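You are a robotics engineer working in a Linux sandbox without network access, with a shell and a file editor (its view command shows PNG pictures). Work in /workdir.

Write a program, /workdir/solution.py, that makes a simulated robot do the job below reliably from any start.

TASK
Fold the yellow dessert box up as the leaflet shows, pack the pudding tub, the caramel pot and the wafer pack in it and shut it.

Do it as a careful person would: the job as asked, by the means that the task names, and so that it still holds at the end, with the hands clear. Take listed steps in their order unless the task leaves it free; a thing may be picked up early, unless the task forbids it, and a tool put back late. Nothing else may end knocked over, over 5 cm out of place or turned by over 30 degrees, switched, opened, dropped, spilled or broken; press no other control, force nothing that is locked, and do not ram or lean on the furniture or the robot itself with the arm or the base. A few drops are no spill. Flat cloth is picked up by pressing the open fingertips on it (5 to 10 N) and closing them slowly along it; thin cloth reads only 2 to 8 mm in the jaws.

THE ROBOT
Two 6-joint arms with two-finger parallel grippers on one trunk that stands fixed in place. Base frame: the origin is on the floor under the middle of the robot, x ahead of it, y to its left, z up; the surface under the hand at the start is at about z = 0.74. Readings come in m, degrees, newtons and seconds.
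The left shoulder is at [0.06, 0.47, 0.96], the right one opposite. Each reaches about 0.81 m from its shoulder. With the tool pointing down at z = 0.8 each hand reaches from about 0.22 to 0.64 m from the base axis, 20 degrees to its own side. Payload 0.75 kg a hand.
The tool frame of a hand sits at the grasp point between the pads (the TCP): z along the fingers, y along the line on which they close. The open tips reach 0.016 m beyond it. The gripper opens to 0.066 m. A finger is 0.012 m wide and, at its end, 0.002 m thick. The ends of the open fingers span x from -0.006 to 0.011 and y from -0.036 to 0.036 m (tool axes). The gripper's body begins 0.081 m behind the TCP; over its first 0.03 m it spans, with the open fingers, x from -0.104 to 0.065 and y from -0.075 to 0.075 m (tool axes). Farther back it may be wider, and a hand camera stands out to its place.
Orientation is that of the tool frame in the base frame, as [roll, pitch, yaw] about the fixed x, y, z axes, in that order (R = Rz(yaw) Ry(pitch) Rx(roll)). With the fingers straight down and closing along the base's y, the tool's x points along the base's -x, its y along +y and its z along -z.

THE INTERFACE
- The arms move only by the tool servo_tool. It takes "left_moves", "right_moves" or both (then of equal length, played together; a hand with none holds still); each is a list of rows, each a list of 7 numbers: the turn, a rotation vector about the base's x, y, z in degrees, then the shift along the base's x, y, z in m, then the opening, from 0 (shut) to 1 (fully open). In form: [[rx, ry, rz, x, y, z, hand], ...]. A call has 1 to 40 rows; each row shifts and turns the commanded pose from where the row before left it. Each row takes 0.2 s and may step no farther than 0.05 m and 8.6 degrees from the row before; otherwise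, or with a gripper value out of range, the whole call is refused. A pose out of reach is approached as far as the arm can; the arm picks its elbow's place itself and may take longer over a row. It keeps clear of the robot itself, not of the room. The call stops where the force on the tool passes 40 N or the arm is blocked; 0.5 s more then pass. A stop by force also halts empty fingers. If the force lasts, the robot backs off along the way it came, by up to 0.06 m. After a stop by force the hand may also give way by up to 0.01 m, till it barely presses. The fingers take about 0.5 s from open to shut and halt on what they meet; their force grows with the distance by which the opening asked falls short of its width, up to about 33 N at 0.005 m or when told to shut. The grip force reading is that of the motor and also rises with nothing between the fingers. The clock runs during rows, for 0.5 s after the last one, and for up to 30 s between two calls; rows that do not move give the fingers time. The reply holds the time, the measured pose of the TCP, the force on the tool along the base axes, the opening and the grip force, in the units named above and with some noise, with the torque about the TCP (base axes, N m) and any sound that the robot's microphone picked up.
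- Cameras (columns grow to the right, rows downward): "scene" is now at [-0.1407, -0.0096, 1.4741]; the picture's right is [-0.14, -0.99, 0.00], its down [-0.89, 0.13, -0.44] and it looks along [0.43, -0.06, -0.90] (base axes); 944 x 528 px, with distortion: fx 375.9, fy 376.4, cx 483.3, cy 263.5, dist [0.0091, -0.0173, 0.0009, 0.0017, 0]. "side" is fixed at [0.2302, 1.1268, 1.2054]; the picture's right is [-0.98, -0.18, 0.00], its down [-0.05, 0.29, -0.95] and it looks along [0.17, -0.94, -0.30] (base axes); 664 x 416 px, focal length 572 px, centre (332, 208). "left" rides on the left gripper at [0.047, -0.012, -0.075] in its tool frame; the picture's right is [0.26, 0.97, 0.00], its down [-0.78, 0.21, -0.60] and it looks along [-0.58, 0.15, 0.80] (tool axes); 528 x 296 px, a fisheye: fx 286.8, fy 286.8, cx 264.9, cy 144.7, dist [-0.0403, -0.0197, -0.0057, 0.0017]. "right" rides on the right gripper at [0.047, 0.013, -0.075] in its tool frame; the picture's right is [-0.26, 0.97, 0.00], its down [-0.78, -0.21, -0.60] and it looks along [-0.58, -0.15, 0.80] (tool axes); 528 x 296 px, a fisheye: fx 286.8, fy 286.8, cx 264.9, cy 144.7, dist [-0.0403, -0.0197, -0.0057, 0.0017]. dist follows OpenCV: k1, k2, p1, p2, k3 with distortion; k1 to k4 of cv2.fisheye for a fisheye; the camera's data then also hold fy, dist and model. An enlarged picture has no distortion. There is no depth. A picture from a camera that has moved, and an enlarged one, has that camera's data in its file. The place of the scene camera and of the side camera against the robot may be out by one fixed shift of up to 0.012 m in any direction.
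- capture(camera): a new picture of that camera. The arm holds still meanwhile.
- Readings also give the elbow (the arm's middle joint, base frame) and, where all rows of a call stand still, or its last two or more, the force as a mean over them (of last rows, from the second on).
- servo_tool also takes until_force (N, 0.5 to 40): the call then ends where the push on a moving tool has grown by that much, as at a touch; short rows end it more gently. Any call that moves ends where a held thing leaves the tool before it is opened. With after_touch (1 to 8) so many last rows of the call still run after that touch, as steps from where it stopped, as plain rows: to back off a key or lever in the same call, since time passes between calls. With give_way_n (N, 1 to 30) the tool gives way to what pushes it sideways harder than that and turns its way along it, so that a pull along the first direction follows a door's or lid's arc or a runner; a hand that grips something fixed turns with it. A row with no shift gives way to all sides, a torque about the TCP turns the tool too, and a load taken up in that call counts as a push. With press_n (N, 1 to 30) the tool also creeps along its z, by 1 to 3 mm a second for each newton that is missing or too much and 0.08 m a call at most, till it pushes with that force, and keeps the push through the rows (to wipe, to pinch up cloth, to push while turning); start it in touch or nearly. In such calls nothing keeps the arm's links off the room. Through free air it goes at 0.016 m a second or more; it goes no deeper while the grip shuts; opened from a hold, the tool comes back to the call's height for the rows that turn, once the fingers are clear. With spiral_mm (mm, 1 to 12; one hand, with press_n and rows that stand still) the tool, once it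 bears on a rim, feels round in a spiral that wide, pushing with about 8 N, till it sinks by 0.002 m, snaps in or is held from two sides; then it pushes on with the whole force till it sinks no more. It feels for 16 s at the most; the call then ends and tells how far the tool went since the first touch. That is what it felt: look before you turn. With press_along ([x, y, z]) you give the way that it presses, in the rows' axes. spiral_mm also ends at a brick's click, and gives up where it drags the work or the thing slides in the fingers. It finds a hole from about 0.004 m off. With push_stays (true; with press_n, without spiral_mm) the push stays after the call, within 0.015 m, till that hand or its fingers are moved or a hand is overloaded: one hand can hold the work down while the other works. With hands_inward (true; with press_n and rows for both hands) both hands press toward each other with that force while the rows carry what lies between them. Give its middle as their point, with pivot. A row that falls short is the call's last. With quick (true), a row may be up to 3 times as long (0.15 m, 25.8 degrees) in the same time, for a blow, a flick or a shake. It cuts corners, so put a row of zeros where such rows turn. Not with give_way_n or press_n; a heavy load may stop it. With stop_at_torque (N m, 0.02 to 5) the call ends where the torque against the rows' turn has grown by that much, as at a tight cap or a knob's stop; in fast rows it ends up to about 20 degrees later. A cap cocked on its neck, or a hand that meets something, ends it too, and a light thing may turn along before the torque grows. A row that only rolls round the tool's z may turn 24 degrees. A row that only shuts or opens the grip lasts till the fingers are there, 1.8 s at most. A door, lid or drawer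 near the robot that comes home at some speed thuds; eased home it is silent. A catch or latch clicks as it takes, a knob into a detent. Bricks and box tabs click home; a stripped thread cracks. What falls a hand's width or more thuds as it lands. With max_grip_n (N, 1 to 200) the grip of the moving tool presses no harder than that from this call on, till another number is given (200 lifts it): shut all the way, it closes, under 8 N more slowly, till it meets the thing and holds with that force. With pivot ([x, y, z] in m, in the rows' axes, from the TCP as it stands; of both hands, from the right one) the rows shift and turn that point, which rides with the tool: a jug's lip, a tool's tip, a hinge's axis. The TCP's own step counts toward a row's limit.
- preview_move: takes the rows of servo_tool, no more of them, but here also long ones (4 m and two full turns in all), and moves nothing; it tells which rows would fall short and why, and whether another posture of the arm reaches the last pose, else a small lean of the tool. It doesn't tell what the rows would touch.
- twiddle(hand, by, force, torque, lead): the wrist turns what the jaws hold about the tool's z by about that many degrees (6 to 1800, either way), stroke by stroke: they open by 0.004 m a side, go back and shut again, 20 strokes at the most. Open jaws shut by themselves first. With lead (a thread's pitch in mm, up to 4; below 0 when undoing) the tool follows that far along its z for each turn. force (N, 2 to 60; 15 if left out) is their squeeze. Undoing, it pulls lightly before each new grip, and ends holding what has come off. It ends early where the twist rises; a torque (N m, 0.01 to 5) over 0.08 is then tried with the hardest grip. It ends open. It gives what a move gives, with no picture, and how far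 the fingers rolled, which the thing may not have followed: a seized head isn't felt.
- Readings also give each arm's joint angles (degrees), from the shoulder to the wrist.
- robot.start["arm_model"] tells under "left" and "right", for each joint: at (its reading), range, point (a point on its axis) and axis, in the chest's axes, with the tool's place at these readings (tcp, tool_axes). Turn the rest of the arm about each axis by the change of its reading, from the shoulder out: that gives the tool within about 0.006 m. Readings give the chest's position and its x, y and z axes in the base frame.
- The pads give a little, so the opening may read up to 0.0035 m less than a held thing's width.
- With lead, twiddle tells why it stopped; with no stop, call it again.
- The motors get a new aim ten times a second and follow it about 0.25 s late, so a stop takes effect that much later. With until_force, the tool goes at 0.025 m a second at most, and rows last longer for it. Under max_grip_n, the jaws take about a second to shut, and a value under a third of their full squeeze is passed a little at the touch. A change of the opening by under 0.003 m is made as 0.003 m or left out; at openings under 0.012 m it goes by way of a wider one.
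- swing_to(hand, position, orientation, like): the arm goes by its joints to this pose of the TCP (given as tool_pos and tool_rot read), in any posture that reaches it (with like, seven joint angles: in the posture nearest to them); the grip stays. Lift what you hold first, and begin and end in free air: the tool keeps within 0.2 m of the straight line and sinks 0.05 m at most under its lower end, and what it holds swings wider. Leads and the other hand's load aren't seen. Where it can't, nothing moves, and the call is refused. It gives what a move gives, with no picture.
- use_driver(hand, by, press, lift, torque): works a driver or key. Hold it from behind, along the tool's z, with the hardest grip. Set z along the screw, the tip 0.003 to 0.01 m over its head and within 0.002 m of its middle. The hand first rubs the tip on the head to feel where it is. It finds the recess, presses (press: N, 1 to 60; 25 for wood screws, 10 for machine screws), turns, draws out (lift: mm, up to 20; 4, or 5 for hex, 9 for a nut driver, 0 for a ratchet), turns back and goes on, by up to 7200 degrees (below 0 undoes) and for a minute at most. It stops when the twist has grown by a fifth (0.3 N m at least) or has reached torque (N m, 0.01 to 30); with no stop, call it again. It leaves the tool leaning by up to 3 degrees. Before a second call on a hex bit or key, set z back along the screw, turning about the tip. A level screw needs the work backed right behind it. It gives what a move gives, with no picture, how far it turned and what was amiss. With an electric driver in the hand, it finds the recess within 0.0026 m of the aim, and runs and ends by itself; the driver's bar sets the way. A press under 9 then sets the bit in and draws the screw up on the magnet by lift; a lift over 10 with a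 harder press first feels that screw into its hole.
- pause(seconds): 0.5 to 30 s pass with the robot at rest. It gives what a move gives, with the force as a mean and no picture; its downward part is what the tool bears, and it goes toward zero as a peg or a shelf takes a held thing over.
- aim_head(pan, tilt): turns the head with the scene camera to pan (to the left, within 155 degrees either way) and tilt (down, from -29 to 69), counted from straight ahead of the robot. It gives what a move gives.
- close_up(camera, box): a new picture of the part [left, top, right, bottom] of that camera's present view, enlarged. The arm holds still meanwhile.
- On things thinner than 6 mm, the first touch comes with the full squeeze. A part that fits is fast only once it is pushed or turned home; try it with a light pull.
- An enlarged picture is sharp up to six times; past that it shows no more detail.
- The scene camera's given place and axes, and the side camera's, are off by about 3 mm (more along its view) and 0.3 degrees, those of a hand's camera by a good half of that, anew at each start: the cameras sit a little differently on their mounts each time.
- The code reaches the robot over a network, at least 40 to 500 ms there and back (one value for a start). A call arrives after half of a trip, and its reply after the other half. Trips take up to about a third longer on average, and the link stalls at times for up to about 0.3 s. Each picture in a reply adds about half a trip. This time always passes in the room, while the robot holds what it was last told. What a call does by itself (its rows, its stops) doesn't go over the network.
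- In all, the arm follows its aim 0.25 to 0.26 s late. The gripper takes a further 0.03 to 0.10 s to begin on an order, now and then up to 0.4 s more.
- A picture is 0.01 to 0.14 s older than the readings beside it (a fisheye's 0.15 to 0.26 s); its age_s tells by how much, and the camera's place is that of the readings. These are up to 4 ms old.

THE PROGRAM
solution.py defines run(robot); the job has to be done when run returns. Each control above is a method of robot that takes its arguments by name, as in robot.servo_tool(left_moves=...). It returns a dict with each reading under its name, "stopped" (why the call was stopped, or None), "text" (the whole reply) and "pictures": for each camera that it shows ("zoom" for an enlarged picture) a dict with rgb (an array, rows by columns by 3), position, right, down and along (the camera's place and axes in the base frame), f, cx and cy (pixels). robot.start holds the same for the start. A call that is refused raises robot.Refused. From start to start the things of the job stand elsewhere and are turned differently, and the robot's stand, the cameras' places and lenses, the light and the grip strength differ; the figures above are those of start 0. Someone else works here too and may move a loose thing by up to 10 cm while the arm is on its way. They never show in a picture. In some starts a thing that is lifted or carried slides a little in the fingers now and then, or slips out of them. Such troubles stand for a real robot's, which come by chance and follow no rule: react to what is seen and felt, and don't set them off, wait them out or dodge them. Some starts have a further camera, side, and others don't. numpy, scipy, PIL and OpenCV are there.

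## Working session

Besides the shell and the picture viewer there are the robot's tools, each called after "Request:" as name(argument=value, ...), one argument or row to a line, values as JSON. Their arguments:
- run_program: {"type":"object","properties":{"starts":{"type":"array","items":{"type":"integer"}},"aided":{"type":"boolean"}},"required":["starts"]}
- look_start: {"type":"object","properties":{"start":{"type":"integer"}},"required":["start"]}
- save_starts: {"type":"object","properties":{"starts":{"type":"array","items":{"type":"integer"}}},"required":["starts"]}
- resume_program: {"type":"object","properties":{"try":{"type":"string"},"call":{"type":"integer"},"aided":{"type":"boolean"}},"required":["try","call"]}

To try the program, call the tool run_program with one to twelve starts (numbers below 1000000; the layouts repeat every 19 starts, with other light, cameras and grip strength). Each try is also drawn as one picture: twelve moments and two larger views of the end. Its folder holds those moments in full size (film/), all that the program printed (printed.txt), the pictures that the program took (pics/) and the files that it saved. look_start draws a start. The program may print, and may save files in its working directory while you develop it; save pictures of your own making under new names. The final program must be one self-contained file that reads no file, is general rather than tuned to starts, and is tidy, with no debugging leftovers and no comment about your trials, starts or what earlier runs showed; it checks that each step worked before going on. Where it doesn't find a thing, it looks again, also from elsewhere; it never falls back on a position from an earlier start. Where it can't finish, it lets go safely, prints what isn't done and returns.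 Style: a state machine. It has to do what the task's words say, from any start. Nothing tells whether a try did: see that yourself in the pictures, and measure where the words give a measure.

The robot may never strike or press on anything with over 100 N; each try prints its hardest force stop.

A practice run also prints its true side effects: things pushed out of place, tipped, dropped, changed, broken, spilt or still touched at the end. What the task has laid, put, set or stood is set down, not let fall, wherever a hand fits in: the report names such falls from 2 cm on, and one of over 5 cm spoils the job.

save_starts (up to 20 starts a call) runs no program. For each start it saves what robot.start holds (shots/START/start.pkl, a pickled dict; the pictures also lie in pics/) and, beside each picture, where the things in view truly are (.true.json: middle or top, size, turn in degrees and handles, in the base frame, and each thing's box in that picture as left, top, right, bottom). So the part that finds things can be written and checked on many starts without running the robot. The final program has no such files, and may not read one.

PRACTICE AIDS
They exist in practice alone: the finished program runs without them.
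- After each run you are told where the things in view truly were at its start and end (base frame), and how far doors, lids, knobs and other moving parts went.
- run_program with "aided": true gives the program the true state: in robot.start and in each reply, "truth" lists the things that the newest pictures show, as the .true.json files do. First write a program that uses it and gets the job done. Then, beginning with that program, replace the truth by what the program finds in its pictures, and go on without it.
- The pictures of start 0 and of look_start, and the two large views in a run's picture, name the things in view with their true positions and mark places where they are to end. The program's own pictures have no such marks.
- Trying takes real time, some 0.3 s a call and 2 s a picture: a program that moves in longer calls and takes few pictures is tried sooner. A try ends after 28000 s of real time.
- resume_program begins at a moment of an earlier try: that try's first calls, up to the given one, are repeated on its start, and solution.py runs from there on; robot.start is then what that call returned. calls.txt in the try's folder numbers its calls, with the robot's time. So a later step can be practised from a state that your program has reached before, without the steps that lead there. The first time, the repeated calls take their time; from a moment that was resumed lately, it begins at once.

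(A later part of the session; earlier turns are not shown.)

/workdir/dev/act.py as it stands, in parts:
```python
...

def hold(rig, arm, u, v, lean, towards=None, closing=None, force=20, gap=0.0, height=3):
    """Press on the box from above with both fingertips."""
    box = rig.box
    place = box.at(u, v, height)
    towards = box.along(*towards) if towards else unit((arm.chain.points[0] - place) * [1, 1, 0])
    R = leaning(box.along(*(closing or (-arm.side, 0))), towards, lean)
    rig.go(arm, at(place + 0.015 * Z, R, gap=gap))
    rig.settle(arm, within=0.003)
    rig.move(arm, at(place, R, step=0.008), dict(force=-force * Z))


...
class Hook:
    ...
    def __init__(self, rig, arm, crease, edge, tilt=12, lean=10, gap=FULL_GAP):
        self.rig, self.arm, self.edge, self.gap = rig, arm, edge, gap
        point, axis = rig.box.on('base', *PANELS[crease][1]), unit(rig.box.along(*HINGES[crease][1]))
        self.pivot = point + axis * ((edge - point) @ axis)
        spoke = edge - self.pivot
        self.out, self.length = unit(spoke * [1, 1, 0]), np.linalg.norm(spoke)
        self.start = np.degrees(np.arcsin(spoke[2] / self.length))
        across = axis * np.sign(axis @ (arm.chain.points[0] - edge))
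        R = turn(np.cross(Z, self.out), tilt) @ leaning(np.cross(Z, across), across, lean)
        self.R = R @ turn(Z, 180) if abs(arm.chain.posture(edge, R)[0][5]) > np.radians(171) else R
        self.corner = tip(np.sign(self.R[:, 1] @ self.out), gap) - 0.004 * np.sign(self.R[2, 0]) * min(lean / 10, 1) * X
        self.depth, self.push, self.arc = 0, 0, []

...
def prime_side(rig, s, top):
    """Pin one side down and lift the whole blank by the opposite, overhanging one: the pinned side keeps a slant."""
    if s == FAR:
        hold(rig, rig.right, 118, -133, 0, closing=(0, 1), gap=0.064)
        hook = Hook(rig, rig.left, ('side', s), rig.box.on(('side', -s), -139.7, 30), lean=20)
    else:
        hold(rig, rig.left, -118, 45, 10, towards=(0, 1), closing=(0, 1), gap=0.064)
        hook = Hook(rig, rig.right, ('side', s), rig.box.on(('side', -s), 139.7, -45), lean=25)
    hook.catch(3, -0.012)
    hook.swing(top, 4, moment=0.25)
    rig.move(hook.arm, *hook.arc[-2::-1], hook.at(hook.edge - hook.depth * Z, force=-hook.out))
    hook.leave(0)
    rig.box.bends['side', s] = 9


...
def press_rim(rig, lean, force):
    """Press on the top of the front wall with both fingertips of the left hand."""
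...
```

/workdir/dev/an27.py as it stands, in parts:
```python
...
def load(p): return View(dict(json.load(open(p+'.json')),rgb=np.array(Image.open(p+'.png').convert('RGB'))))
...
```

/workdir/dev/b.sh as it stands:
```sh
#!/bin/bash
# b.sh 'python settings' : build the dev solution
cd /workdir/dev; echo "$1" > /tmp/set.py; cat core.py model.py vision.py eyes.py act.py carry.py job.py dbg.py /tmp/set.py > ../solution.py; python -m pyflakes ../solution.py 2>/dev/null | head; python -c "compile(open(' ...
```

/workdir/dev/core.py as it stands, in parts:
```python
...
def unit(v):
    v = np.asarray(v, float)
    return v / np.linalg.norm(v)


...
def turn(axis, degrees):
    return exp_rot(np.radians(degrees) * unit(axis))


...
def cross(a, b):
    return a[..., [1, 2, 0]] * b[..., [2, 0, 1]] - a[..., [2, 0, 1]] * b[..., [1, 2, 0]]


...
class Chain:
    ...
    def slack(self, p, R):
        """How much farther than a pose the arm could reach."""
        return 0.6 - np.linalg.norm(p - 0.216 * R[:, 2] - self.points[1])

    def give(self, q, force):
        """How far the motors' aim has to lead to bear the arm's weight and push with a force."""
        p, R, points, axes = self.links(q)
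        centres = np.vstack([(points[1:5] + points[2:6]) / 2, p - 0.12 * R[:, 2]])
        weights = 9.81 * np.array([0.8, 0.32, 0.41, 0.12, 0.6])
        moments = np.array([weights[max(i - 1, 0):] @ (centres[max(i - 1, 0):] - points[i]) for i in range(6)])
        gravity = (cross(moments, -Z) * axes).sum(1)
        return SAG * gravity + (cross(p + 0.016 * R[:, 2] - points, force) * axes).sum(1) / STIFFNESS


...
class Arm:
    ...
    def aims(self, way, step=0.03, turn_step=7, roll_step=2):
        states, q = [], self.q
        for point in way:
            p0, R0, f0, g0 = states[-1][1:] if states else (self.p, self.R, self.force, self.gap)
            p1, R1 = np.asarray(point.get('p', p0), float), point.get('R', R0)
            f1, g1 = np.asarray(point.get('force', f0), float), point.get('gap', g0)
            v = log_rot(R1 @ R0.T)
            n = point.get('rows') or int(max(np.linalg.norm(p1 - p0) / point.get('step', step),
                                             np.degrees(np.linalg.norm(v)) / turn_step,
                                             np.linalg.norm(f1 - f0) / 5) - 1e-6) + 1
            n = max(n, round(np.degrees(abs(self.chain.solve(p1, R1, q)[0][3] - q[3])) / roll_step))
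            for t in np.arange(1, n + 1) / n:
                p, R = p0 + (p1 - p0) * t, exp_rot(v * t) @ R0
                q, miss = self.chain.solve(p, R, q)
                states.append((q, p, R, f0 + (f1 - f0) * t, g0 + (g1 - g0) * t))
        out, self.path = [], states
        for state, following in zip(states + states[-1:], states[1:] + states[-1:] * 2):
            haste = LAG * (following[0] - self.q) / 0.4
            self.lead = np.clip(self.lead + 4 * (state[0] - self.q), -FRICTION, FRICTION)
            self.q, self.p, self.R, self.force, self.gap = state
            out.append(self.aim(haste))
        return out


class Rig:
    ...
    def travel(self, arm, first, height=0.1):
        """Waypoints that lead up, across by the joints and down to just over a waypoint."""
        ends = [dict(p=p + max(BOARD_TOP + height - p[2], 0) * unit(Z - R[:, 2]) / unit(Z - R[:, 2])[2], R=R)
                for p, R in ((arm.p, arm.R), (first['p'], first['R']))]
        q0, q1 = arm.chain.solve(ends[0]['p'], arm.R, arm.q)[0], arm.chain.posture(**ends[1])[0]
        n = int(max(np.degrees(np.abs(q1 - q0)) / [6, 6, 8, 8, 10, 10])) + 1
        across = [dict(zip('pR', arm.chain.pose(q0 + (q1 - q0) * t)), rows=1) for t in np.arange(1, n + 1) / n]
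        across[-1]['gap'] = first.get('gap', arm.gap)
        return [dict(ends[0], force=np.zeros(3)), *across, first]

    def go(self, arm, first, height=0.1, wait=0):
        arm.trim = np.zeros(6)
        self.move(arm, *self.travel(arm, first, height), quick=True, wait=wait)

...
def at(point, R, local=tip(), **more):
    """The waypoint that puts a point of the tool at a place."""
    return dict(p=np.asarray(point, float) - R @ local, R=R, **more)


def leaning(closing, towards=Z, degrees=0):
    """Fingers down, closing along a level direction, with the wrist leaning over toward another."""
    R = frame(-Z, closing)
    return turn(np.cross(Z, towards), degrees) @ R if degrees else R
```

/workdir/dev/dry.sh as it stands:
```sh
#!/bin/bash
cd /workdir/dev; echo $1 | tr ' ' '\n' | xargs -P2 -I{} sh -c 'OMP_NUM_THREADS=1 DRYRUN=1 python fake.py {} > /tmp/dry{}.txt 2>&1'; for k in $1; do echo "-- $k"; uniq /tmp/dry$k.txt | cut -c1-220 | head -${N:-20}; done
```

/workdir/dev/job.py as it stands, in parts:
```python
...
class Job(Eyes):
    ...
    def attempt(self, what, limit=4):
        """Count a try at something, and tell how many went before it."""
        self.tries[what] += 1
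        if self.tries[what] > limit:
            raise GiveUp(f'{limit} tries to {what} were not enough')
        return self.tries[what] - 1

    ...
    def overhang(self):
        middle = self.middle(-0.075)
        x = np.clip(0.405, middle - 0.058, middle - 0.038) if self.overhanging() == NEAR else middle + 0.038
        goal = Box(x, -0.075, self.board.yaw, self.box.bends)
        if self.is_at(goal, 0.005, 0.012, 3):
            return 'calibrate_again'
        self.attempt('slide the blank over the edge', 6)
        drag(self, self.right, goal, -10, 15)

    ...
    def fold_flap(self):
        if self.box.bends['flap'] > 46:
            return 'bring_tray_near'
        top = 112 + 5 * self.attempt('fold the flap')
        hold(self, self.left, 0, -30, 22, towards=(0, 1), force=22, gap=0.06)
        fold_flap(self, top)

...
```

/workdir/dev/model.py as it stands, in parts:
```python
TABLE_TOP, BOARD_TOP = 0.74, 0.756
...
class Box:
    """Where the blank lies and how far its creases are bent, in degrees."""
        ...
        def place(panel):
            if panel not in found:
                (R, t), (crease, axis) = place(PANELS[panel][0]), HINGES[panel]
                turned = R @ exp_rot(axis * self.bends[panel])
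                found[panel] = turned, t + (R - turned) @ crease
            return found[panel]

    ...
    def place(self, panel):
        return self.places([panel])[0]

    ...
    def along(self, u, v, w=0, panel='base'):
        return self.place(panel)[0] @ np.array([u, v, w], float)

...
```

```bash
cd /workdir/dev; cat dbg.py fake.py
```

```text
import pickle, os, time
np.set_printoptions(precision=1, suppress=True, linewidth=200)
DRY=bool(os.environ.get('DRYRUN')); WATCH=(); STOP=None; RESUME=None; CAM='scene'; AID=False
SH={'right side':'Sn','left side':'Sf','right front ear':'FEn','left front ear':'FEf','right back ear':'BEn','left back ear':'BEf','front wall':'F','wall top':'T','inner wall':'I','back wall':'B','lid':'L','lid flap':'Fl','right lid wing':'Wn','left lid wing':'Wf'}
PN={'Sn':('side',-1),'Sf':('side',1),'FEn':('front ear',-1),'FEf':('front ear',1),'BEn':('back ear',-1),'BEf':('back ear',1),'F':'front','T':'rim','I':'inner','B':'back','L':'lid','Fl':'flap','Wn':('wing',-1),'Wf':('wing',1)}
NP={v:k for k,v in PN.items()}
def truth(r): return {t['name'].replace('yellow dessert box ',''):t for t in r.get('truth',[])}
def LOG(*a):
    with open('log.txt','a') as f: print(*a,file=f)
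def packview(v): return dict(v.__dict__,rgb=cv2.imencode('.png',np.uint8(v.rgb))[1])
def _grid(x,y,z,h=0.006):
    g=np.stack(np.meshgrid(*[np.linspace(a,b,int((b-a)/h)+2) for a,b in(x,y,z)],indexing='ij'),-1); m=np.ones(g.shape[:3],bool); m[1:-1,1:-1,1:-1]=0; return g[m]
BODY=np.vstack([_grid(*b) for b in(((-.03,.035),(-.075,.075),(-.102,-.081)),((-.03,.03),(-.03,.03),(-.24,-.1)),((-.104,-.03),(-.024,.024),(-.15,-.095)),((.035,.065),(-.03,.03),(-.1,-.066)))])
def fingers(gap,d0=0):
    P=[]
    for d in np.arange(d0,0.097,0.005):
        w=0.0055+min(d*.34,.0215)-.007*(d>.072); t=0.002+min(d*.37,.019)
        for x in np.linspace(-w,w,5):
            for y in(0,t/2,t): P+=[(0.0025+x,s*(gap/2+y),0.016-d) for s in(1,-1)]
    return np.array(P)
def cloud(arm,q,gap,d0=0):
    p,R,pts,_=arm.chain.links(q); fa=[]
    for a,b in((pts[2],pts[4]),):
        d=unit(b-a); e=unit(np.cross(d,Z)); f=np.cross(d,e)
        fa+=[a+(b-a)*t+0.032*(np.cos(k)*e+np.sin(k)*f) for t in np.linspace(0,1.08,30) for k in np.arange(12)*np.pi/6]
    return np.vstack([BODY@R.T+p,fa]),fingers(gap,d0)@R.T+p
_PC={}
def boxcloud(box):
    out=[];nm=[]
    for k,(_,_,_,poly) in PANELS.items():
        if k not in _PC:
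            poly=np.array(poly,np.float32); g=_grid(*zip(poly.min(0),poly.max(0)),(0,0.1),4); g=g[g[:,2]==0]; _PC[k]=np.array([p for p in g if cv2.pointPolygonTest(poly,(float(p[0]),float(p[1])),True)>=-.5])/1000
        R,t=box.place(k); out.append(_PC[k]@R.T+t); nm+=[k]*len(_PC[k])
    return np.vstack(out),nm

class Dev(Job):
    def __init__(s,robot):
        super().__init__(robot); s.n=0; s.T={}; s.seen={}; s.worst={}; s.last=None; s.inwatch=False; s.t0=time.time(); s.T.update(truth(robot.start)); s.bias=np.zeros(2)
        if RESUME:
            with open(f'/workdir/runs/{RESUME[0]}/snap.pkl','rb') as f:
                while (d:=pickle.load(f))['n']!=RESUME[1]: pass
            def obj(c,d): o=c.__new__(c); o.__dict__.update(d); return o
            s.__dict__.update(d); s.box=Box(**d['box']); s.calibration=obj(Calibration,d['calibration']); s.scene=obj(View,d['scene'])
            s.board=Place(*d['board']); s.goods={k:Place(*v) for k,v in d['goods'].items()}
            for h in('left','right'): a=obj(Arm,d[h]); a.chain=obj(Chain,a.chain); a.nominal=obj(Chain,a.nominal); setattr(s,h,a)
            s.pics={k:dict(v,rgb=np.zeros((296,528,3))) for k,v in d['pics'].items()}; robot.start['pictures'].update(s.pics)
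        else: s.pics={k:dict(v,rgb=None) for k,v in robot.start['pictures'].items() if k!='scene'}
    def snap(s):
        if not s.board: return
        d={k:v for k,v in s.__dict__.items() if k not in('robot','last')}; d['reading']={k:v for k,v in s.reading.items() if k!='pictures'}
        d.update(box=s.box.__dict__,calibration=s.calibration.__dict__,scene=dict(s.scene.__dict__,rgb=None),board=tuple(s.board),goods={k:tuple(v) for k,v in s.goods.items()})
        for a in s.left,s.right: d[a.name]=dict(a.__dict__,path=None,chain=a.chain.__dict__,nominal=a.nominal.__dict__)
        with open('snap.pkl','ab') as f: pickle.dump(d,f)
    def call(s,tool,**k):
        s.n+=1; r=super().call(tool,**k)
        if r.get('pictures') and 'truth' in r: s.seen=truth(r); s.T.update(s.seen)
        for h in re.findall(r'heard: (.*)',r['text']): LOG('   ~',s.n,h[:100])
        if r['stopped'] or 'out of reach' in r['text']: LOG('   !',s.n,r['stopped'] or [l for l in r['text'].split('\n') if 'out of reach' in l][0][:300])
        return r
    def truebox(s):
        b=s.seen.get('yellow dessert box')
        return b and Box(*b['centre'][:2],b['yaw']%360-180,{k:np.nan for k in HINGES}|{PN[SH[k]]:t['now'] for k,t in s.seen.items() if k in SH and 'now' in t})
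    def withdraw(s):
        super().withdraw(); s.snap()
    def step(s):
        if s.state==STOP: s.state='done'; return
        st=s.state; super().step()
        if DRY:
            w=[f'{a}:{k}={v[0]*1000:.0f}{v[1]}' for (a,k),v in s.worst.items() if v[0]<(0.008 if k in('hand','deck','reach') else 0.004)]
            if w: print('HIT',st,' '.join(w))
            s.worst={}
    def attempt(s,what,limit=4):
        k=super().attempt(what,limit); LOG('>',what,k or ''); return k
    def close_up(s,*a,**k): s.last=super().close_up(*a,**k); return s.last
    def look_at_box(s):
        if DRY: return
        guess=s.box; n=s.n; t=time.process_time()
        try: super().look_at_box()
        finally:
            b=s.box; tb=s.truebox(); f=lambda k:f'{NP[k]}={b.bends[k]:.0f}'+(f'/{tb.bends[k]:.0f}' if tb else '')
            LOG(f'[{n}] {s.state} {b.x:.3f} {b.y:.3f} {b.yaw:.1f}',f'd{np.array([b.x-tb.x,b.y-tb.y])*1000-s.bias} y{tb.yaw:.0f}' if tb else '',*map(f,s.loose),*[f'({NP[k]}{v:.0f})' for k,v in tb.bends.items() if k not in s.loose and abs(v-b.bends[k])>5] if tb else '')
            with open('looks.pkl','ab') as f: pickle.dump(('box',n,s.state,packview(s.last),guess.__dict__,list(s.loose),tb and tb.__dict__,s.bias,s.seen),f)
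    def tell(s,k,p):
        t=s.seen.get(k); return f'{k[:3]}({p.foot[0]:.3f},{p.foot[1]:.3f}{",L" if p.lying else ""}) s{p.score:.2f}'+(f' d{(p.foot[:2]-t["centre"][:2])*1000-s.bias}' if t else '')
    def look_at_goods(s):
        if DRY:
            if not s.goods: s.goods={k:Place(np.r_[t['centre'][:2],t['foot_top_z'][0]],90 if t['tilt']>45 else t['yaw'],t['tilt']>45,1) for k,t in s.T.items() if k in GOODS}
            return
        old={k:p.foot for k,p in s.goods.items()}; super().look_at_goods()
        new=[s.tell(k,p) for k,p in s.goods.items() if k not in old or np.linalg.norm(p.foot-old[k])>0.002 or s.state=='pack']+[k+' MISSING' for k in GOODS if k not in s.goods]
        if new:
            LOG('    ',*new)
            with open('looks.pkl','ab') as f: pickle.dump(('goods',s.n,s.state,packview(s.last),s.box.__dict__,tuple(s.board),s.table_end,s.bias,s.seen),f)
    def find_again(s,view,name,reach=0.016):
        if DRY: return s.goods[name]
        p=super().find_again(view,name,reach)
        if view.fisheye:
            LOG('     hand:',p and f'{s.tell(name,p)} moved{(p.foot-s.goods[name].foot)[:2]*1000}')
            with open('looks.pkl','ab') as f: pickle.dump(('hand',s.n,name,packview(view),tuple(s.goods[name]),s.bias,s.seen),f)
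        return p
    def search_blank(s):
        if not DRY: return super().search_blank()
        b=s.T['yellow dessert box']; s.box=Box(*b['centre'][:2],b['yaw']%360-180); s.scene=View(s.robot.start['pictures']['scene'])
    def calibrate(s):
        if DRY: return
        super().calibrate(); b=s.T.get('yellow dessert box'); c=s.calibration
        if b: s.bias=(np.array([s.box.x,s.box.y])-b['centre'][:2])*1000
        LOG('   cal bias',s.bias,'res',len(c.log),max(c.log),*[(np.degrees(c.errors(h)[:6]),c.errors(h)[6:9]*1000) for h in('left','right')])
    def look_at_board(s):
        if DRY: t=s.T['white prep board']; s.board=Place(np.r_[t['centre'][:2],TABLE_TOP],t['yaw']+90,False,1); s.table_end=0.58; return
        super().look_at_board(); t=s.seen.get('white prep board'); LOG(f'   board {s.board.foot[:2]*1000} {s.board.yaw:.1f} s{s.board.score:.2f} end {s.table_end:.3f}',(s.board.foot[:2]-t['centre'][:2])*1000-s.bias if t else '')
    def err(s,a):
        p,R=s.pose(a); r=s.reading
        return f"{a.name[0]}@{s.box.measure(a.p+a.R@tip()).round().astype(int)} e{np.round((p-a.p)*1000).astype(int)} F{np.round(r[a.name+'_contact_force']).astype(int)} g{1000*s.gap(a):.1f}"
    def play(s,aims,wait=0,**o):
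        super().play(aims,wait,**o)
        if DRY:
            for a in aims:
                if len(aims[a])>1: s.check(a)
        elif s.state in WATCH and not o.get('quick') and max(map(len,aims.values()))>1:
            Eyes.close_up(s,s.box.corners()); tb=s.truebox()
            LOG(f'   .{s.n}',*[s.err(a) for a in(s.left,s.right) if not a.parked],f'box {tb.x:.3f} {tb.y:.3f} {tb.yaw:.0f}' if tb else '',*[f'{NP[k]}{v:.0f}' for k,v in tb.bends.items() if k in s.loose] if tb else '')
    def check(s,arm):
        o=s.left if arm is s.right else s.right; O=cKDTree(np.vstack(cloud(o,o.q,o.gap))); BC=None
        if s.box: bc,nm=boxcloud(s.box); BC=cKDTree(bc)
        else: return
        G={k:cKDTree(GOODS[k].surface(p)) for k,p in s.goods.items() if not(arm.load or s.state in('pack','clear_space'))}
        for q,p,R,f,g in arm.path:
            body,fi=cloud(arm,q,g,0.06); al=np.vstack([body,fingers(g)@R.T+p]); d,i=BC.query(np.vstack([body,fi]),distance_upper_bound=0.02); j=d.argmin()
            vals={'hand':O.query(al,distance_upper_bound=0.02)[0].min(),'board':body[:,2].min()-BOARD_TOP-0.01,'deck':np.maximum(al[:,0]-0.19,al[:,2]-0.833).min(),
                  'reach':arm.chain.slack(p,R)+0.003,'lim':np.degrees(np.minimum(q-arm.chain.limits[:,0],arm.chain.limits[:,1]-q)[[0,1,3,4,5]].min())/1000,'wrist':np.degrees(q[4])/1000-0.015}
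            for k,t in G.items(): vals[k[:3]]=t.query(al,distance_upper_bound=0.02)[0].min()-0.004
            if d[j]<1: vals[NP.get(nm[i[j]],'base')]=d[j]
            for k,v in vals.items():
                key=(arm.name[0],k); s.worst[key]=min(s.worst.get(key,(1,)),(v,'@%d,%d,%d'%tuple(s.box.measure(p))))
if DRY: Transfer.holds=lambda s:True
def run(robot):
    j=Dev(robot); j.work(); LOG('END',j.state,j.n,round(time.time()-j.t0)); print(j.state,j.n,{k:v for k,v in j.tries.items() if v>1})
"""dry run: python fake.py START [run n]"""
import sys,os,pickle,json,runpy,numpy as np
from scipy.spatial.transform import Rotation as Rot
st=int(sys.argv[1]); os.makedirs(f'/tmp/fake{st}',exist_ok=True); os.chdir(f'/tmp/fake{st}')
[os.remove(f) for f in('snap.pkl','log.txt') if os.path.exists(f)]
M=runpy.run_path('/workdir/solution.py')
class Refused(Exception): pass
class Fake:
    Refused=Refused
    def __init__(s):
        s.start=pickle.load(open(f'/workdir/shots/{st}/start.pkl','rb')); T={}; s.Refused=Refused
        for c in('scene','side','left','right'):
            T.update({t['name']:t for t in json.load(open(f'/workdir/shots/{st}/pics/000_{c}.true.json'))['things']})
        s.start['truth']=list(T.values()); s.r=dict(s.start); s.ch={h:M['Chain'](s.start,h) for h in('left','right')}
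        s.q={h:c.home.copy() for h,c in s.ch.items()}; s.cmd={h:c.pose(c.home+c.give(c.home,np.zeros(3))) for h,c in s.ch.items()}; s.t=0
        if M['RESUME']:
            b=M['Dev'](s)
            for a in(b.left,b.right): s.q[a.name]=a.q-a.offset; s.cmd[a.name]=a.told
    def put(s,h):
        c=s.ch[h]; s.q[h],e=c.solve(*s.cmd[h],s.q[h]); q=s.q[h]-c.give(s.q[h],np.zeros(3)); p,R=c.pose(q)
        s.r.update({h+'_tool_pos':p.tolist(),h+'_tool_rot':Rot.from_matrix(R).as_euler('xyz',degrees=True).tolist(),h+'_joint angles':np.insert(np.degrees(q),2,0).tolist()}); return e
    def rep(s,**k): return dict(s.r,**dict(dict(pictures={},text='',stopped=None),**k))
    def swing_to(s,hand,position,orientation,like):
        s.q[hand]=np.radians(np.delete(like,2)); s.cmd[hand]=(np.array(position),Rot.from_euler('xyz',orientation,degrees=True).as_matrix()); s.put(hand); return s.rep()
    def servo_tool(s,**k):
        for h in('left','right'):
            for r in k.get(h+'_moves',[]):
                m=3 if k.get('quick') else 1; assert np.linalg.norm(r[:3])<8.6*m and np.linalg.norm(r[3:6])<0.05*m and 0<=r[6]<=1,r
                p,R=s.cmd[h]; s.cmd[h]=(p+r[3:6],Rot.from_rotvec(r[:3],degrees=True).as_matrix()@R); e=s.put(h); s.r[h+'_opening']=r[6]*.066
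                if e>0.002: print('FAKE: reach',h,round(e,4),np.round(np.degrees(s.q[h])))
        return s.rep()
    def close_up(s,camera,box): return dict(pictures={'zoom':s.start['pictures']['scene']},text='',stopped=None)
    def capture(s,camera): return dict(pictures={camera:s.start['pictures'][camera]},text='',stopped=None)
    def pause(s,seconds): return s.rep()
    def aim_head(s,pan,tilt): return s.rep()
M['run'](Fake())
```

```bash
cd /workdir/dev; ./b.sh ''; ls ../shots; ./dry.sh "3 0 6 13"
```

```text
0
1
10
11
12
13
14
15
16
17
18
2
3
4
5
6
7
8
9
-- 3
HIT prime_side l:deck=0@-122,34,11
HIT fold_sides r:deck=6@-118,-39,14
HIT fold_wings r:Fl=0@-68,-161,100
HIT fold_wings r:Fl=0@68,-161,100
HIT fold_flap r:hand=0@2,-152,127
HIT bring_tray_near l:T=3@-10,18,16
HIT pack l:reach=5@46,18,190
HIT pack l:reach=-3@-17,-22,190
HIT shut_lid r:Fl=0@2,-63,64 r:L=1@2,-80,81 l:Fl=1@0,62,70
The box is folded, packed and shut.
done 345 {'seat the tabs': 2, 'fold wing -1': 2, 'fold wing 1': 2}
-- 0
HIT prime_side r:reach=-10@140,-50,56 r:lim=0@131,-50,33
HIT prime_side r:reach=-15@149,-70,99 r:lim=0@-114,-375,193
HIT fold_sides r:reach=-9@158,-282,136 r:lim=0@-114,-375,193
HIT fold_sides r:hand=1@-118,-39,22 r:reach=-11@155,-320,151 r:lim=0@-103,-39,40
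HIT fold_sides r:reach=-12@-11,-12,167 r:lim=0@-114,-375,193
HIT fold_back_ears r:reach=-11@29,-46,159 r:lim=0@-104,-110,100
HIT fold_back_ears r:reach=-12@-7,-15,175 r:lim=0@-114,-375,193
HIT bring_front_near r:reach=-11@156,-315,148 r:lim=0@-114,-375,193
HIT bring_front_near r:reach=-12@12,-31,172 r:lim=0@-27,-365,217
HIT fold_front_ears r:reach=-11@191,-349,148 r:lim=0@-80,-405,193 l:hand=3@46,59,99
HIT fold_front_ears r:reach=-12@27,-44,184 r:lim=0@-27,-364,217
HIT raise_front_wall r:reach=-11@190,-346,150 r:lim=0@-30,-39,109 l:hand=0@-2,32,135
HIT raise_front_wall l:hand=0@-2,66,204 r:hand=0@-91,-48,75 r:reach=-12@-45,13,177 r:lim=0@-28,-358,217
HIT roll_front_wall r:reach=-11@190,-346,150 r:lim=0@-30,-39,109 l:hand=0@14,54,25
HIT roll_front_wall l:hand=0@14,63,85 r:hand=0@-91,-39,54 r:reach=-12@-45,13,176 r:lim=0@-1,-25,199
HIT raise_back_wall r:reach=-11@190,-372,152 r:lim=0@-80,-405,193
HIT raise_back_wall r:reach=-11@105,-140,179 r:lim=0@-25,-374,217
HIT fold_wings r:hand=0@-93,-135,126 r:reach=-12@184,-376,161 r:lim=0@-10,-275,225
HIT fold_wings l:hand=1@0,-4,58 r:hand=1@-83,-118,244 r:reach=-12@1,-22,173 r:lim=0@-102,-258,199
HIT fold_wings r:reach=-12@118,-174,272 r:lim=0@-103,-266,212
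-- 6
HIT fold_sides r:hand=8@-31,-39,43
HIT fold_sides r:reach=-9@122,-42,43 r:lim=0@110,-42,22
HIT fold_back_ears r:hand=7@-70,-37,24
HIT fold_wings r:Fl=0@-80,-159,101
HIT fold_wings r:reach=-1@83,-118,267 r:Fl=0@68,-161,100
HIT fold_flap r:hand=0@2,-152,127 r:reach=-5@2,-152,127 r:lim=2@2,-152,127
HIT bring_tray_near l:T=3@-10,18,16
HIT pack l:reach=4@46,18,190
HIT pack l:reach=5@-17,-21,190
HIT shut_lid r:Fl=0@2,-63,64 r:L=1@2,-80,81 l:Fl=1@0,62,70
The box is folded, packed and shut.
done 345 {'seat the tabs': 2, 'fold wing -1': 2, 'fold wing 1': 2}
-- 13
HIT clear_space l:lim=3@95,281,24
HIT prime_side l:deck=2@-122,34,11
HIT fold_sides r:deck=5@-118,-39,14
HIT fold_wings r:Fl=0@-68,-161,100
HIT fold_wings r:Fl=0@68,-161,100
HIT fold_flap r:hand=0@2,-152,127
HIT bring_tray_near l:T=3@-10,18,16
HIT pack l:reach=5@46,18,190
HIT pack l:reach=-3@-17,-22,190
HIT shut_lid r:Fl=0@2,-63,64 r:L=1@2,-80,81 l:Fl=1@0,62,70
The box is folded, packed and shut.
done 388 {'clear space': 3, 'seat the tabs': 2, 'fold wing -1': 2, 'fold wing 1': 2}
```

```bash
cd /workdir/dev; cat e30.py e29.py | cut -c1-260; grep -n "def drag" -A14 act_v2.py; grep -n "def fold_flap" -A22 act_v2.py; grep -n "drag\|hold(" e2[2-9].py | cut -c1-200
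```

```text
def run(robot):
    b=Dev.resume(robot,'050_start3',263); A=b.right; H=b.left; b.held=''
    def w():
        b.see('',A,cam='scene',half=.16,P=b.box.at(0,0,60),only='B L Fl')
        if not DRY: print('      L',b.err(H))
    b.stage('rim'); press_rim(b,H,lean=35,force=10)
    b.stage('flap'); fold_flap(b,A); w()
    b.stage('raise'); raise_lid(b,A,watch=w); w()
    b.stage('free'); b.move(H,dict(force=0*Z,rows=2),dict(p=H.p+0.04*Y+0.025*Z)); w()
    b.stage('tuck'); tuck(b,H,A,watch=w)
    b.box.bends.update(lid=90,flap=90); b.stage('home'); box=b.box; b.move(H,dict(p=H.p+0.03*Z)); hold(b,H,0,48,lean=25,towards=(0,1),gap=0.05,force=15,height=51); w()
    b.move(A,dict(force=0*Z,rows=2),dict(p=A.p-0.05*A.R[:,2])); w(); release(b,H); w(); park(b,A); park(b,H); w(); b.see()
    b.stage('')
def run(robot):
    b=Dev.resume(robot,'048_start3',212); A=b.right; H=b.left
    def w():
        b.see('',H,cam='scene',half=.16,P=b.box.at(0,0,30),only='B L Fl')
        R,t=b.box.place('base'); print('    ',{k[:3]:np.round(1000*R.T@(np.array(b.seen[k]['centre'])-t)).astype(int).tolist() for k in('wafer pack','caramel pot','pudding tub') if k in b.seen})
    b.stage('slide'); hold(b,H,0,-30,lean=22,towards=(0,1),gap=0.06,force=8); slide(b,H,0.39,-0.005); release(b,H); b.move(H,dict(p=H.p+0.05*Z))
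    for name,u,v,width in(('wafer pack',47,-8,.04),('caramel pot',-1,-22,.04),('pudding tub',-51,-2,.054)):
        b.stage(name); t=b.T[name]; box=b.box; foot=np.r_[t['centre'][:2],BOARD_TOP]; b.held=name
        R=leaning(box.along(-1,0),box.along(0,1),10) if name[0]=='w' else leaning(box.along(0,1),box.along(-1,0),8)
        if name[0]=='w': yaws=[t['yaw']-90-box.yaw+k for k in(0,180)]
        else: yaws=[0,30,-30]
        R0=min((turn(Z,y)@R for y in yaws),key=lambda R0:abs(H.chain.posture(foot,R0)[0][5]-H.chain.posture(box.at(u,v),R)[0][5])+1000*H.chain.posture(foot,R0)[1])
        take(b,H,foot,R0); put(b,H,box.at(u,v,3),R,width)
        if DRY: b.T[name]=dict(t,centre=box.at(u,v,19))
    w(); b.stage('steady'); steady(b,H); w()
    w=lambda:(b.see('',A,cam='scene',half=.16,P=b.box.at(0,0,60),only='B L Fl Wn Wf'))
    rise,over,tuck,dip,home=shut_way(b.box,U=-28)
    b.stage('shut'); b.go(A,rise[0],height=0.2); b.move(A,*rise[1:],step=0.012); w()
    for k in over+tuck+dip+home:
        b.move(A,k,step=0.006,wait=1); w()
    b.move(A,dict(force=0*Z,rows=2),dict(p=A.p+0.05*Z,step=0.008)); w(); release(b,H); park(b,A); park(b,H); w(); b.see()
    b.stage('')
24:def drag(b, x, y):
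25-    arm, box = b.right, b.box
26-    way = np.array([x - box.x, y - box.y, 0])
27-    P, R = box.at(0, -10, 3), leaning(box.along(1, 0), box.along(0, -1), 15)
28-    b.go(arm, at(P + 0.015 * Z, R, gap=0.06))
29-    b.settle(arm, within=0.003)
30-    pull = 2.0 * unit(way) - 6 * Z
31-    b.move(arm, at(P, R, step=0.008), dict(force=-6 * Z), dict(force=pull),
32-           at(P + way, turn(Z, -box.yaw) @ R, step=0.012), wait=2)
33-    release(b, arm)
34-    b.box = Box(x, y, 0, box.bends)
35-
36-
37-def hook_pose(arm, out, place, tilt, lean, gap=FULL_GAP):
38-    """Tool axes, and the lowest corner of the outer pad, for hooking an edge that faces out."""
235:def fold_flap(b, arm, watch=None, top=112):
236-    """Take the flap by its faces and bend it square, lowering the lid meanwhile."""
237-    box = b.box.bent({'flap': 0})
238-
239-    def hand(v, gap, t=0, **more):
240-        shape = box.bent({k: box.bends[k] + t * (end - box.bends[k]) for k, end in (('back', 16), ('lid', 16), ('flap', top))})
241-        R = frame(shape.along(0, 1, 0, 'flap'), shape.along(0, 0, 1, 'flap'))
242-        return at(shape.on('flap', 0, v), R, gap=gap / 1000, **more)
243-
244-    b.go(arm, hand(-300, 60), height=0.2)
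245-    b.move(arm, hand(-252, 60, step=0.015), dict(gap=0, rows=3), wait=2)
246-    if watch: watch()
247-    b.move(arm, *[hand(-252, 0, t, rows=1) for t in np.linspace(0, 1, 27)[1:]], wait=2)
248-    if watch: watch()
249-    b.move(arm, dict(gap=FULL_GAP, rows=4), dict(p=arm.p - 0.05 * arm.R[:, 2]), step=0.015)
250-    b.move(arm, dict(p=box.at(0, -230, 190), R=leaning(box.along(0, 1))))
251-    b.box.bends['flap'] = 60
252-
253-
254-def slide(b, arm, x, y):
255-    """Slide the tray, which the hand is pressing down, to a place, and set it straight."""
256-    box, goal = b.box, Box(x, y, 0, b.box.bends)
257-    T = turn(Z, -box.yaw)
e22.py:5:    b.stage('swap'); release(b,H); park(b,H); drag(b,0.405,-0.04); b.see(); hold(b,A,0,-38,lean=26,towards=(0,-1))
e27.py:7:    hold(b,H,0,-30,lean=22,towards=(0,1),gap=0.06,force=22)
e28.py:6:    b.stage('slide'); hold(b,H,0,-30,lean=22,towards=(0,1),gap=0.06,force=8); slide(b,H,0.40,0.01); release(b,H); b.move(H,dict(p=H.p+0.05*Z)); w()
e29.py:6:    b.stage('slide'); hold(b,H,0,-30,lean=22,towards=(0,1),gap=0.06,force=8); slide(b,H,0.39,-0.005); release(b,H); b.move(H,dict(p=H.p+0.05*Z))
```

```bash
cd /workdir/dev; python - <<'E'
import re
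def sub(f,a,b,n=1):
    s=open(f).read(); assert s.count(a)>=1,(f,a); s=s.replace(a,b) if n==0 else s.replace(a,b,n); open(f,'w').write(s)
sub('core.py','''    def give(self, q, force):''','''    def within_reach(self, p, R, spare):
        """The nearest place to p that leaves the arm some slack."""
        return p - max(spare - self.slack(p, R), 0) * unit(p - 0.216 * R[:, 2] - self.points[1])

    def give(self, q, force):''')
sub('core.py','''            f1, g1 = np.asarray(point.get('force', f0), float), point.get('gap', g0)
''','''            p1, f1, g1 = self.chain.within_reach(p1, R1, 0.003), np.asarray(point.get('force', f0), float), point.get('gap', g0)
''')
sub('core.py','''        ends = [dict(p=p + max(BOARD_TOP + height - p[2], 0) * unit(Z - R[:, 2]) / unit(Z - R[:, 2])[2], R=R)
                for p, R in ((arm.p, arm.R), (first['p'], first['R']))]
''','''        ends = [dict(p=arm.chain.within_reach(p + max(BOARD_TOP + height - p[2], 0) * (Z - R[:, 2]) / (1 - R[2, 2]), R, 0.012), R=R)
                for p, R in ((arm.p, arm.R), (first['p'], first['R']))]
''')
sub('act.py','''    R = leaning(box.along(*(closing or (-arm.side, 0))), towards, lean)
    rig.go(arm, at(place + 0.015 * Z, R, gap=gap))''','''    R = reaching(arm, place, lambda more: leaning(box.along(*(closing or (-arm.side, 0))), towards, lean + more))
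    rig.go(arm, at(place + 0.015 * Z, R, gap=gap))''')
sub('act.py','''def hold(rig,''','''def reaching(arm, place, leant):
    """Tool axes with as little more lean as it takes to reach a place."""
    for more in range(0, 16, 2):
        if arm.chain.slack(**at(place, leant(more))) > 0.014:
            break
    return leant(more)


def hold(rig,''')
sub('act.py','''        R = turn(np.cross(Z, self.out), tilt) @ leaning(np.cross(Z, across), across, lean)
''','''        tilt = min(tilt, np.interp(edge[0], [0.245, 0.275], [2, 15]))
        R = reaching(arm, edge - 0.025 * self.out,
                     lambda more: turn(np.cross(Z, self.out), tilt - more / 3) @ leaning(np.cross(Z, across), across, lean + more))
''')
sub('act.py',"-139.7, 30), lean=20)","-139.7, 30), lean=12)")
sub('job.py','''        goal = Box(x, -0.075, self.board.yaw, self.box.bends)''','''        goal = Box(x, -0.075 - 1.2 * max(x - 0.405, 0), self.board.yaw, self.box.bends)''')
sub('job.py','''        top = 112 + 5 * self.attempt('fold the flap')
        hold(self, self.left, 0, -30, 22, towards=(0, 1), force=22, gap=0.06)
''','''        top = 112 + 5 * self.attempt('fold the flap')
        press_rim(self, 35, 14)
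''')
E
./b.sh ''; ./dry.sh "3 0 6 5"; python - <<'E'
import json,glob
for k in range(19):
    T={}
    for c in('scene','side','left','right'):
        try: T.update({t['name']:t for t in json.load(open(f'/workdir/shots/{k}/pics/000_{c}.true.json'))['things']})
        except Exception as e: pass
    b=T['white prep board']; print(k,[round(x,3) for x in b['centre'][:2]],round(b['yaw'],1),end=' | ')
E
```

```text
-- 3
HIT prime_side l:deck=2@-122,31,11
HIT fold_sides r:deck=7@-118,-39,14
HIT fold_wings r:Fl=0@-68,-161,100
HIT fold_wings r:Fl=0@68,-161,100
HIT bring_tray_near l:T=3@-10,18,16
HIT shut_lid r:Fl=0@2,-63,64 r:L=1@2,-80,81 l:Fl=1@0,62,70
The box is folded, packed and shut.
done 346 {'seat the tabs': 2, 'fold wing -1': 2, 'fold wing 1': 2}
-- 0
HIT prime_side r:reach=6@138,-51,56
HIT prime_side r:reach=6@142,-71,95
HIT fold_wings r:Fl=0@-68,-161,100
HIT fold_wings r:Fl=0@68,-161,100
HIT bring_tray_near l:T=3@-10,18,16
HIT shut_lid r:Fl=0@2,-63,64 r:L=1@2,-80,81 l:Fl=1@0,62,70
The box is folded, packed and shut.
done 346 {'seat the tabs': 2, 'fold wing -1': 2, 'fold wing 1': 2}
-- 6
HIT prime_side l:reach=6@-62,33,153
HIT fold_wings r:Fl=0@-80,-159,101
HIT fold_wings r:reach=6@78,-122,264 r:Fl=0@68,-161,100
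HIT fold_flap r:reach=6@-4,-161,126
HIT bring_tray_near l:T=3@-10,18,16
HIT shut_lid r:Fl=0@2,-63,64 r:L=1@2,-80,81 l:Fl=1@0,62,70
The box is folded, packed and shut.
done 347 {'seat the tabs': 2, 'fold wing -1': 2, 'fold wing 1': 2}
-- 5
HIT prime_side r:reach=6@139,-50,56
HIT fold_wings r:Fl=0@-68,-161,100
HIT fold_wings r:Fl=0@68,-161,100
HIT bring_tray_near l:T=3@-10,18,16
HIT pack l:board=-11@21,224,5
HIT shut_lid r:Fl=0@2,-63,64 r:L=1@2,-80,81 l:Fl=1@0,62,70
The box is folded, packed and shut.
done 390 {'clear space': 2, 'seat the tabs': 2, 'fold wing -1': 2, 'fold wing 1': 2, 'pack the pudding tub': 2}
0 [0.397, -0.028] -90.0 | 1 [0.442, -0.137] -91.0 | 2 [0.442, -0.165] -90.0 | 3 [0.445, -0.04] -89.0 | 4 [0.437, -0.108] -89.0 | 5 [0.395, -0.224] -90.0 | 6 [0.497, -0.064] -90.0 | 7 [0.432, -0.171] -89.0 | 8 [0.44, -0.097] -90.0 | 9 [0.4, -0.08] -90.0 | 10 [0.432, -0.171] -89.0 | 11 [0.4, -0.13] -90.0 | 12 [0.441, -0.174] -89.0 | 13 [0.45, -0.28] -90.0 | 14 [0.387, -0.209] -88.0 | 15 [0.443, 0.004] -90.0 | 16 [0.441, -0.112] -90.0 | 17 [0.442, -0.248] -91.0 | 18 [0.493, -0.15] -91.0 | 
```

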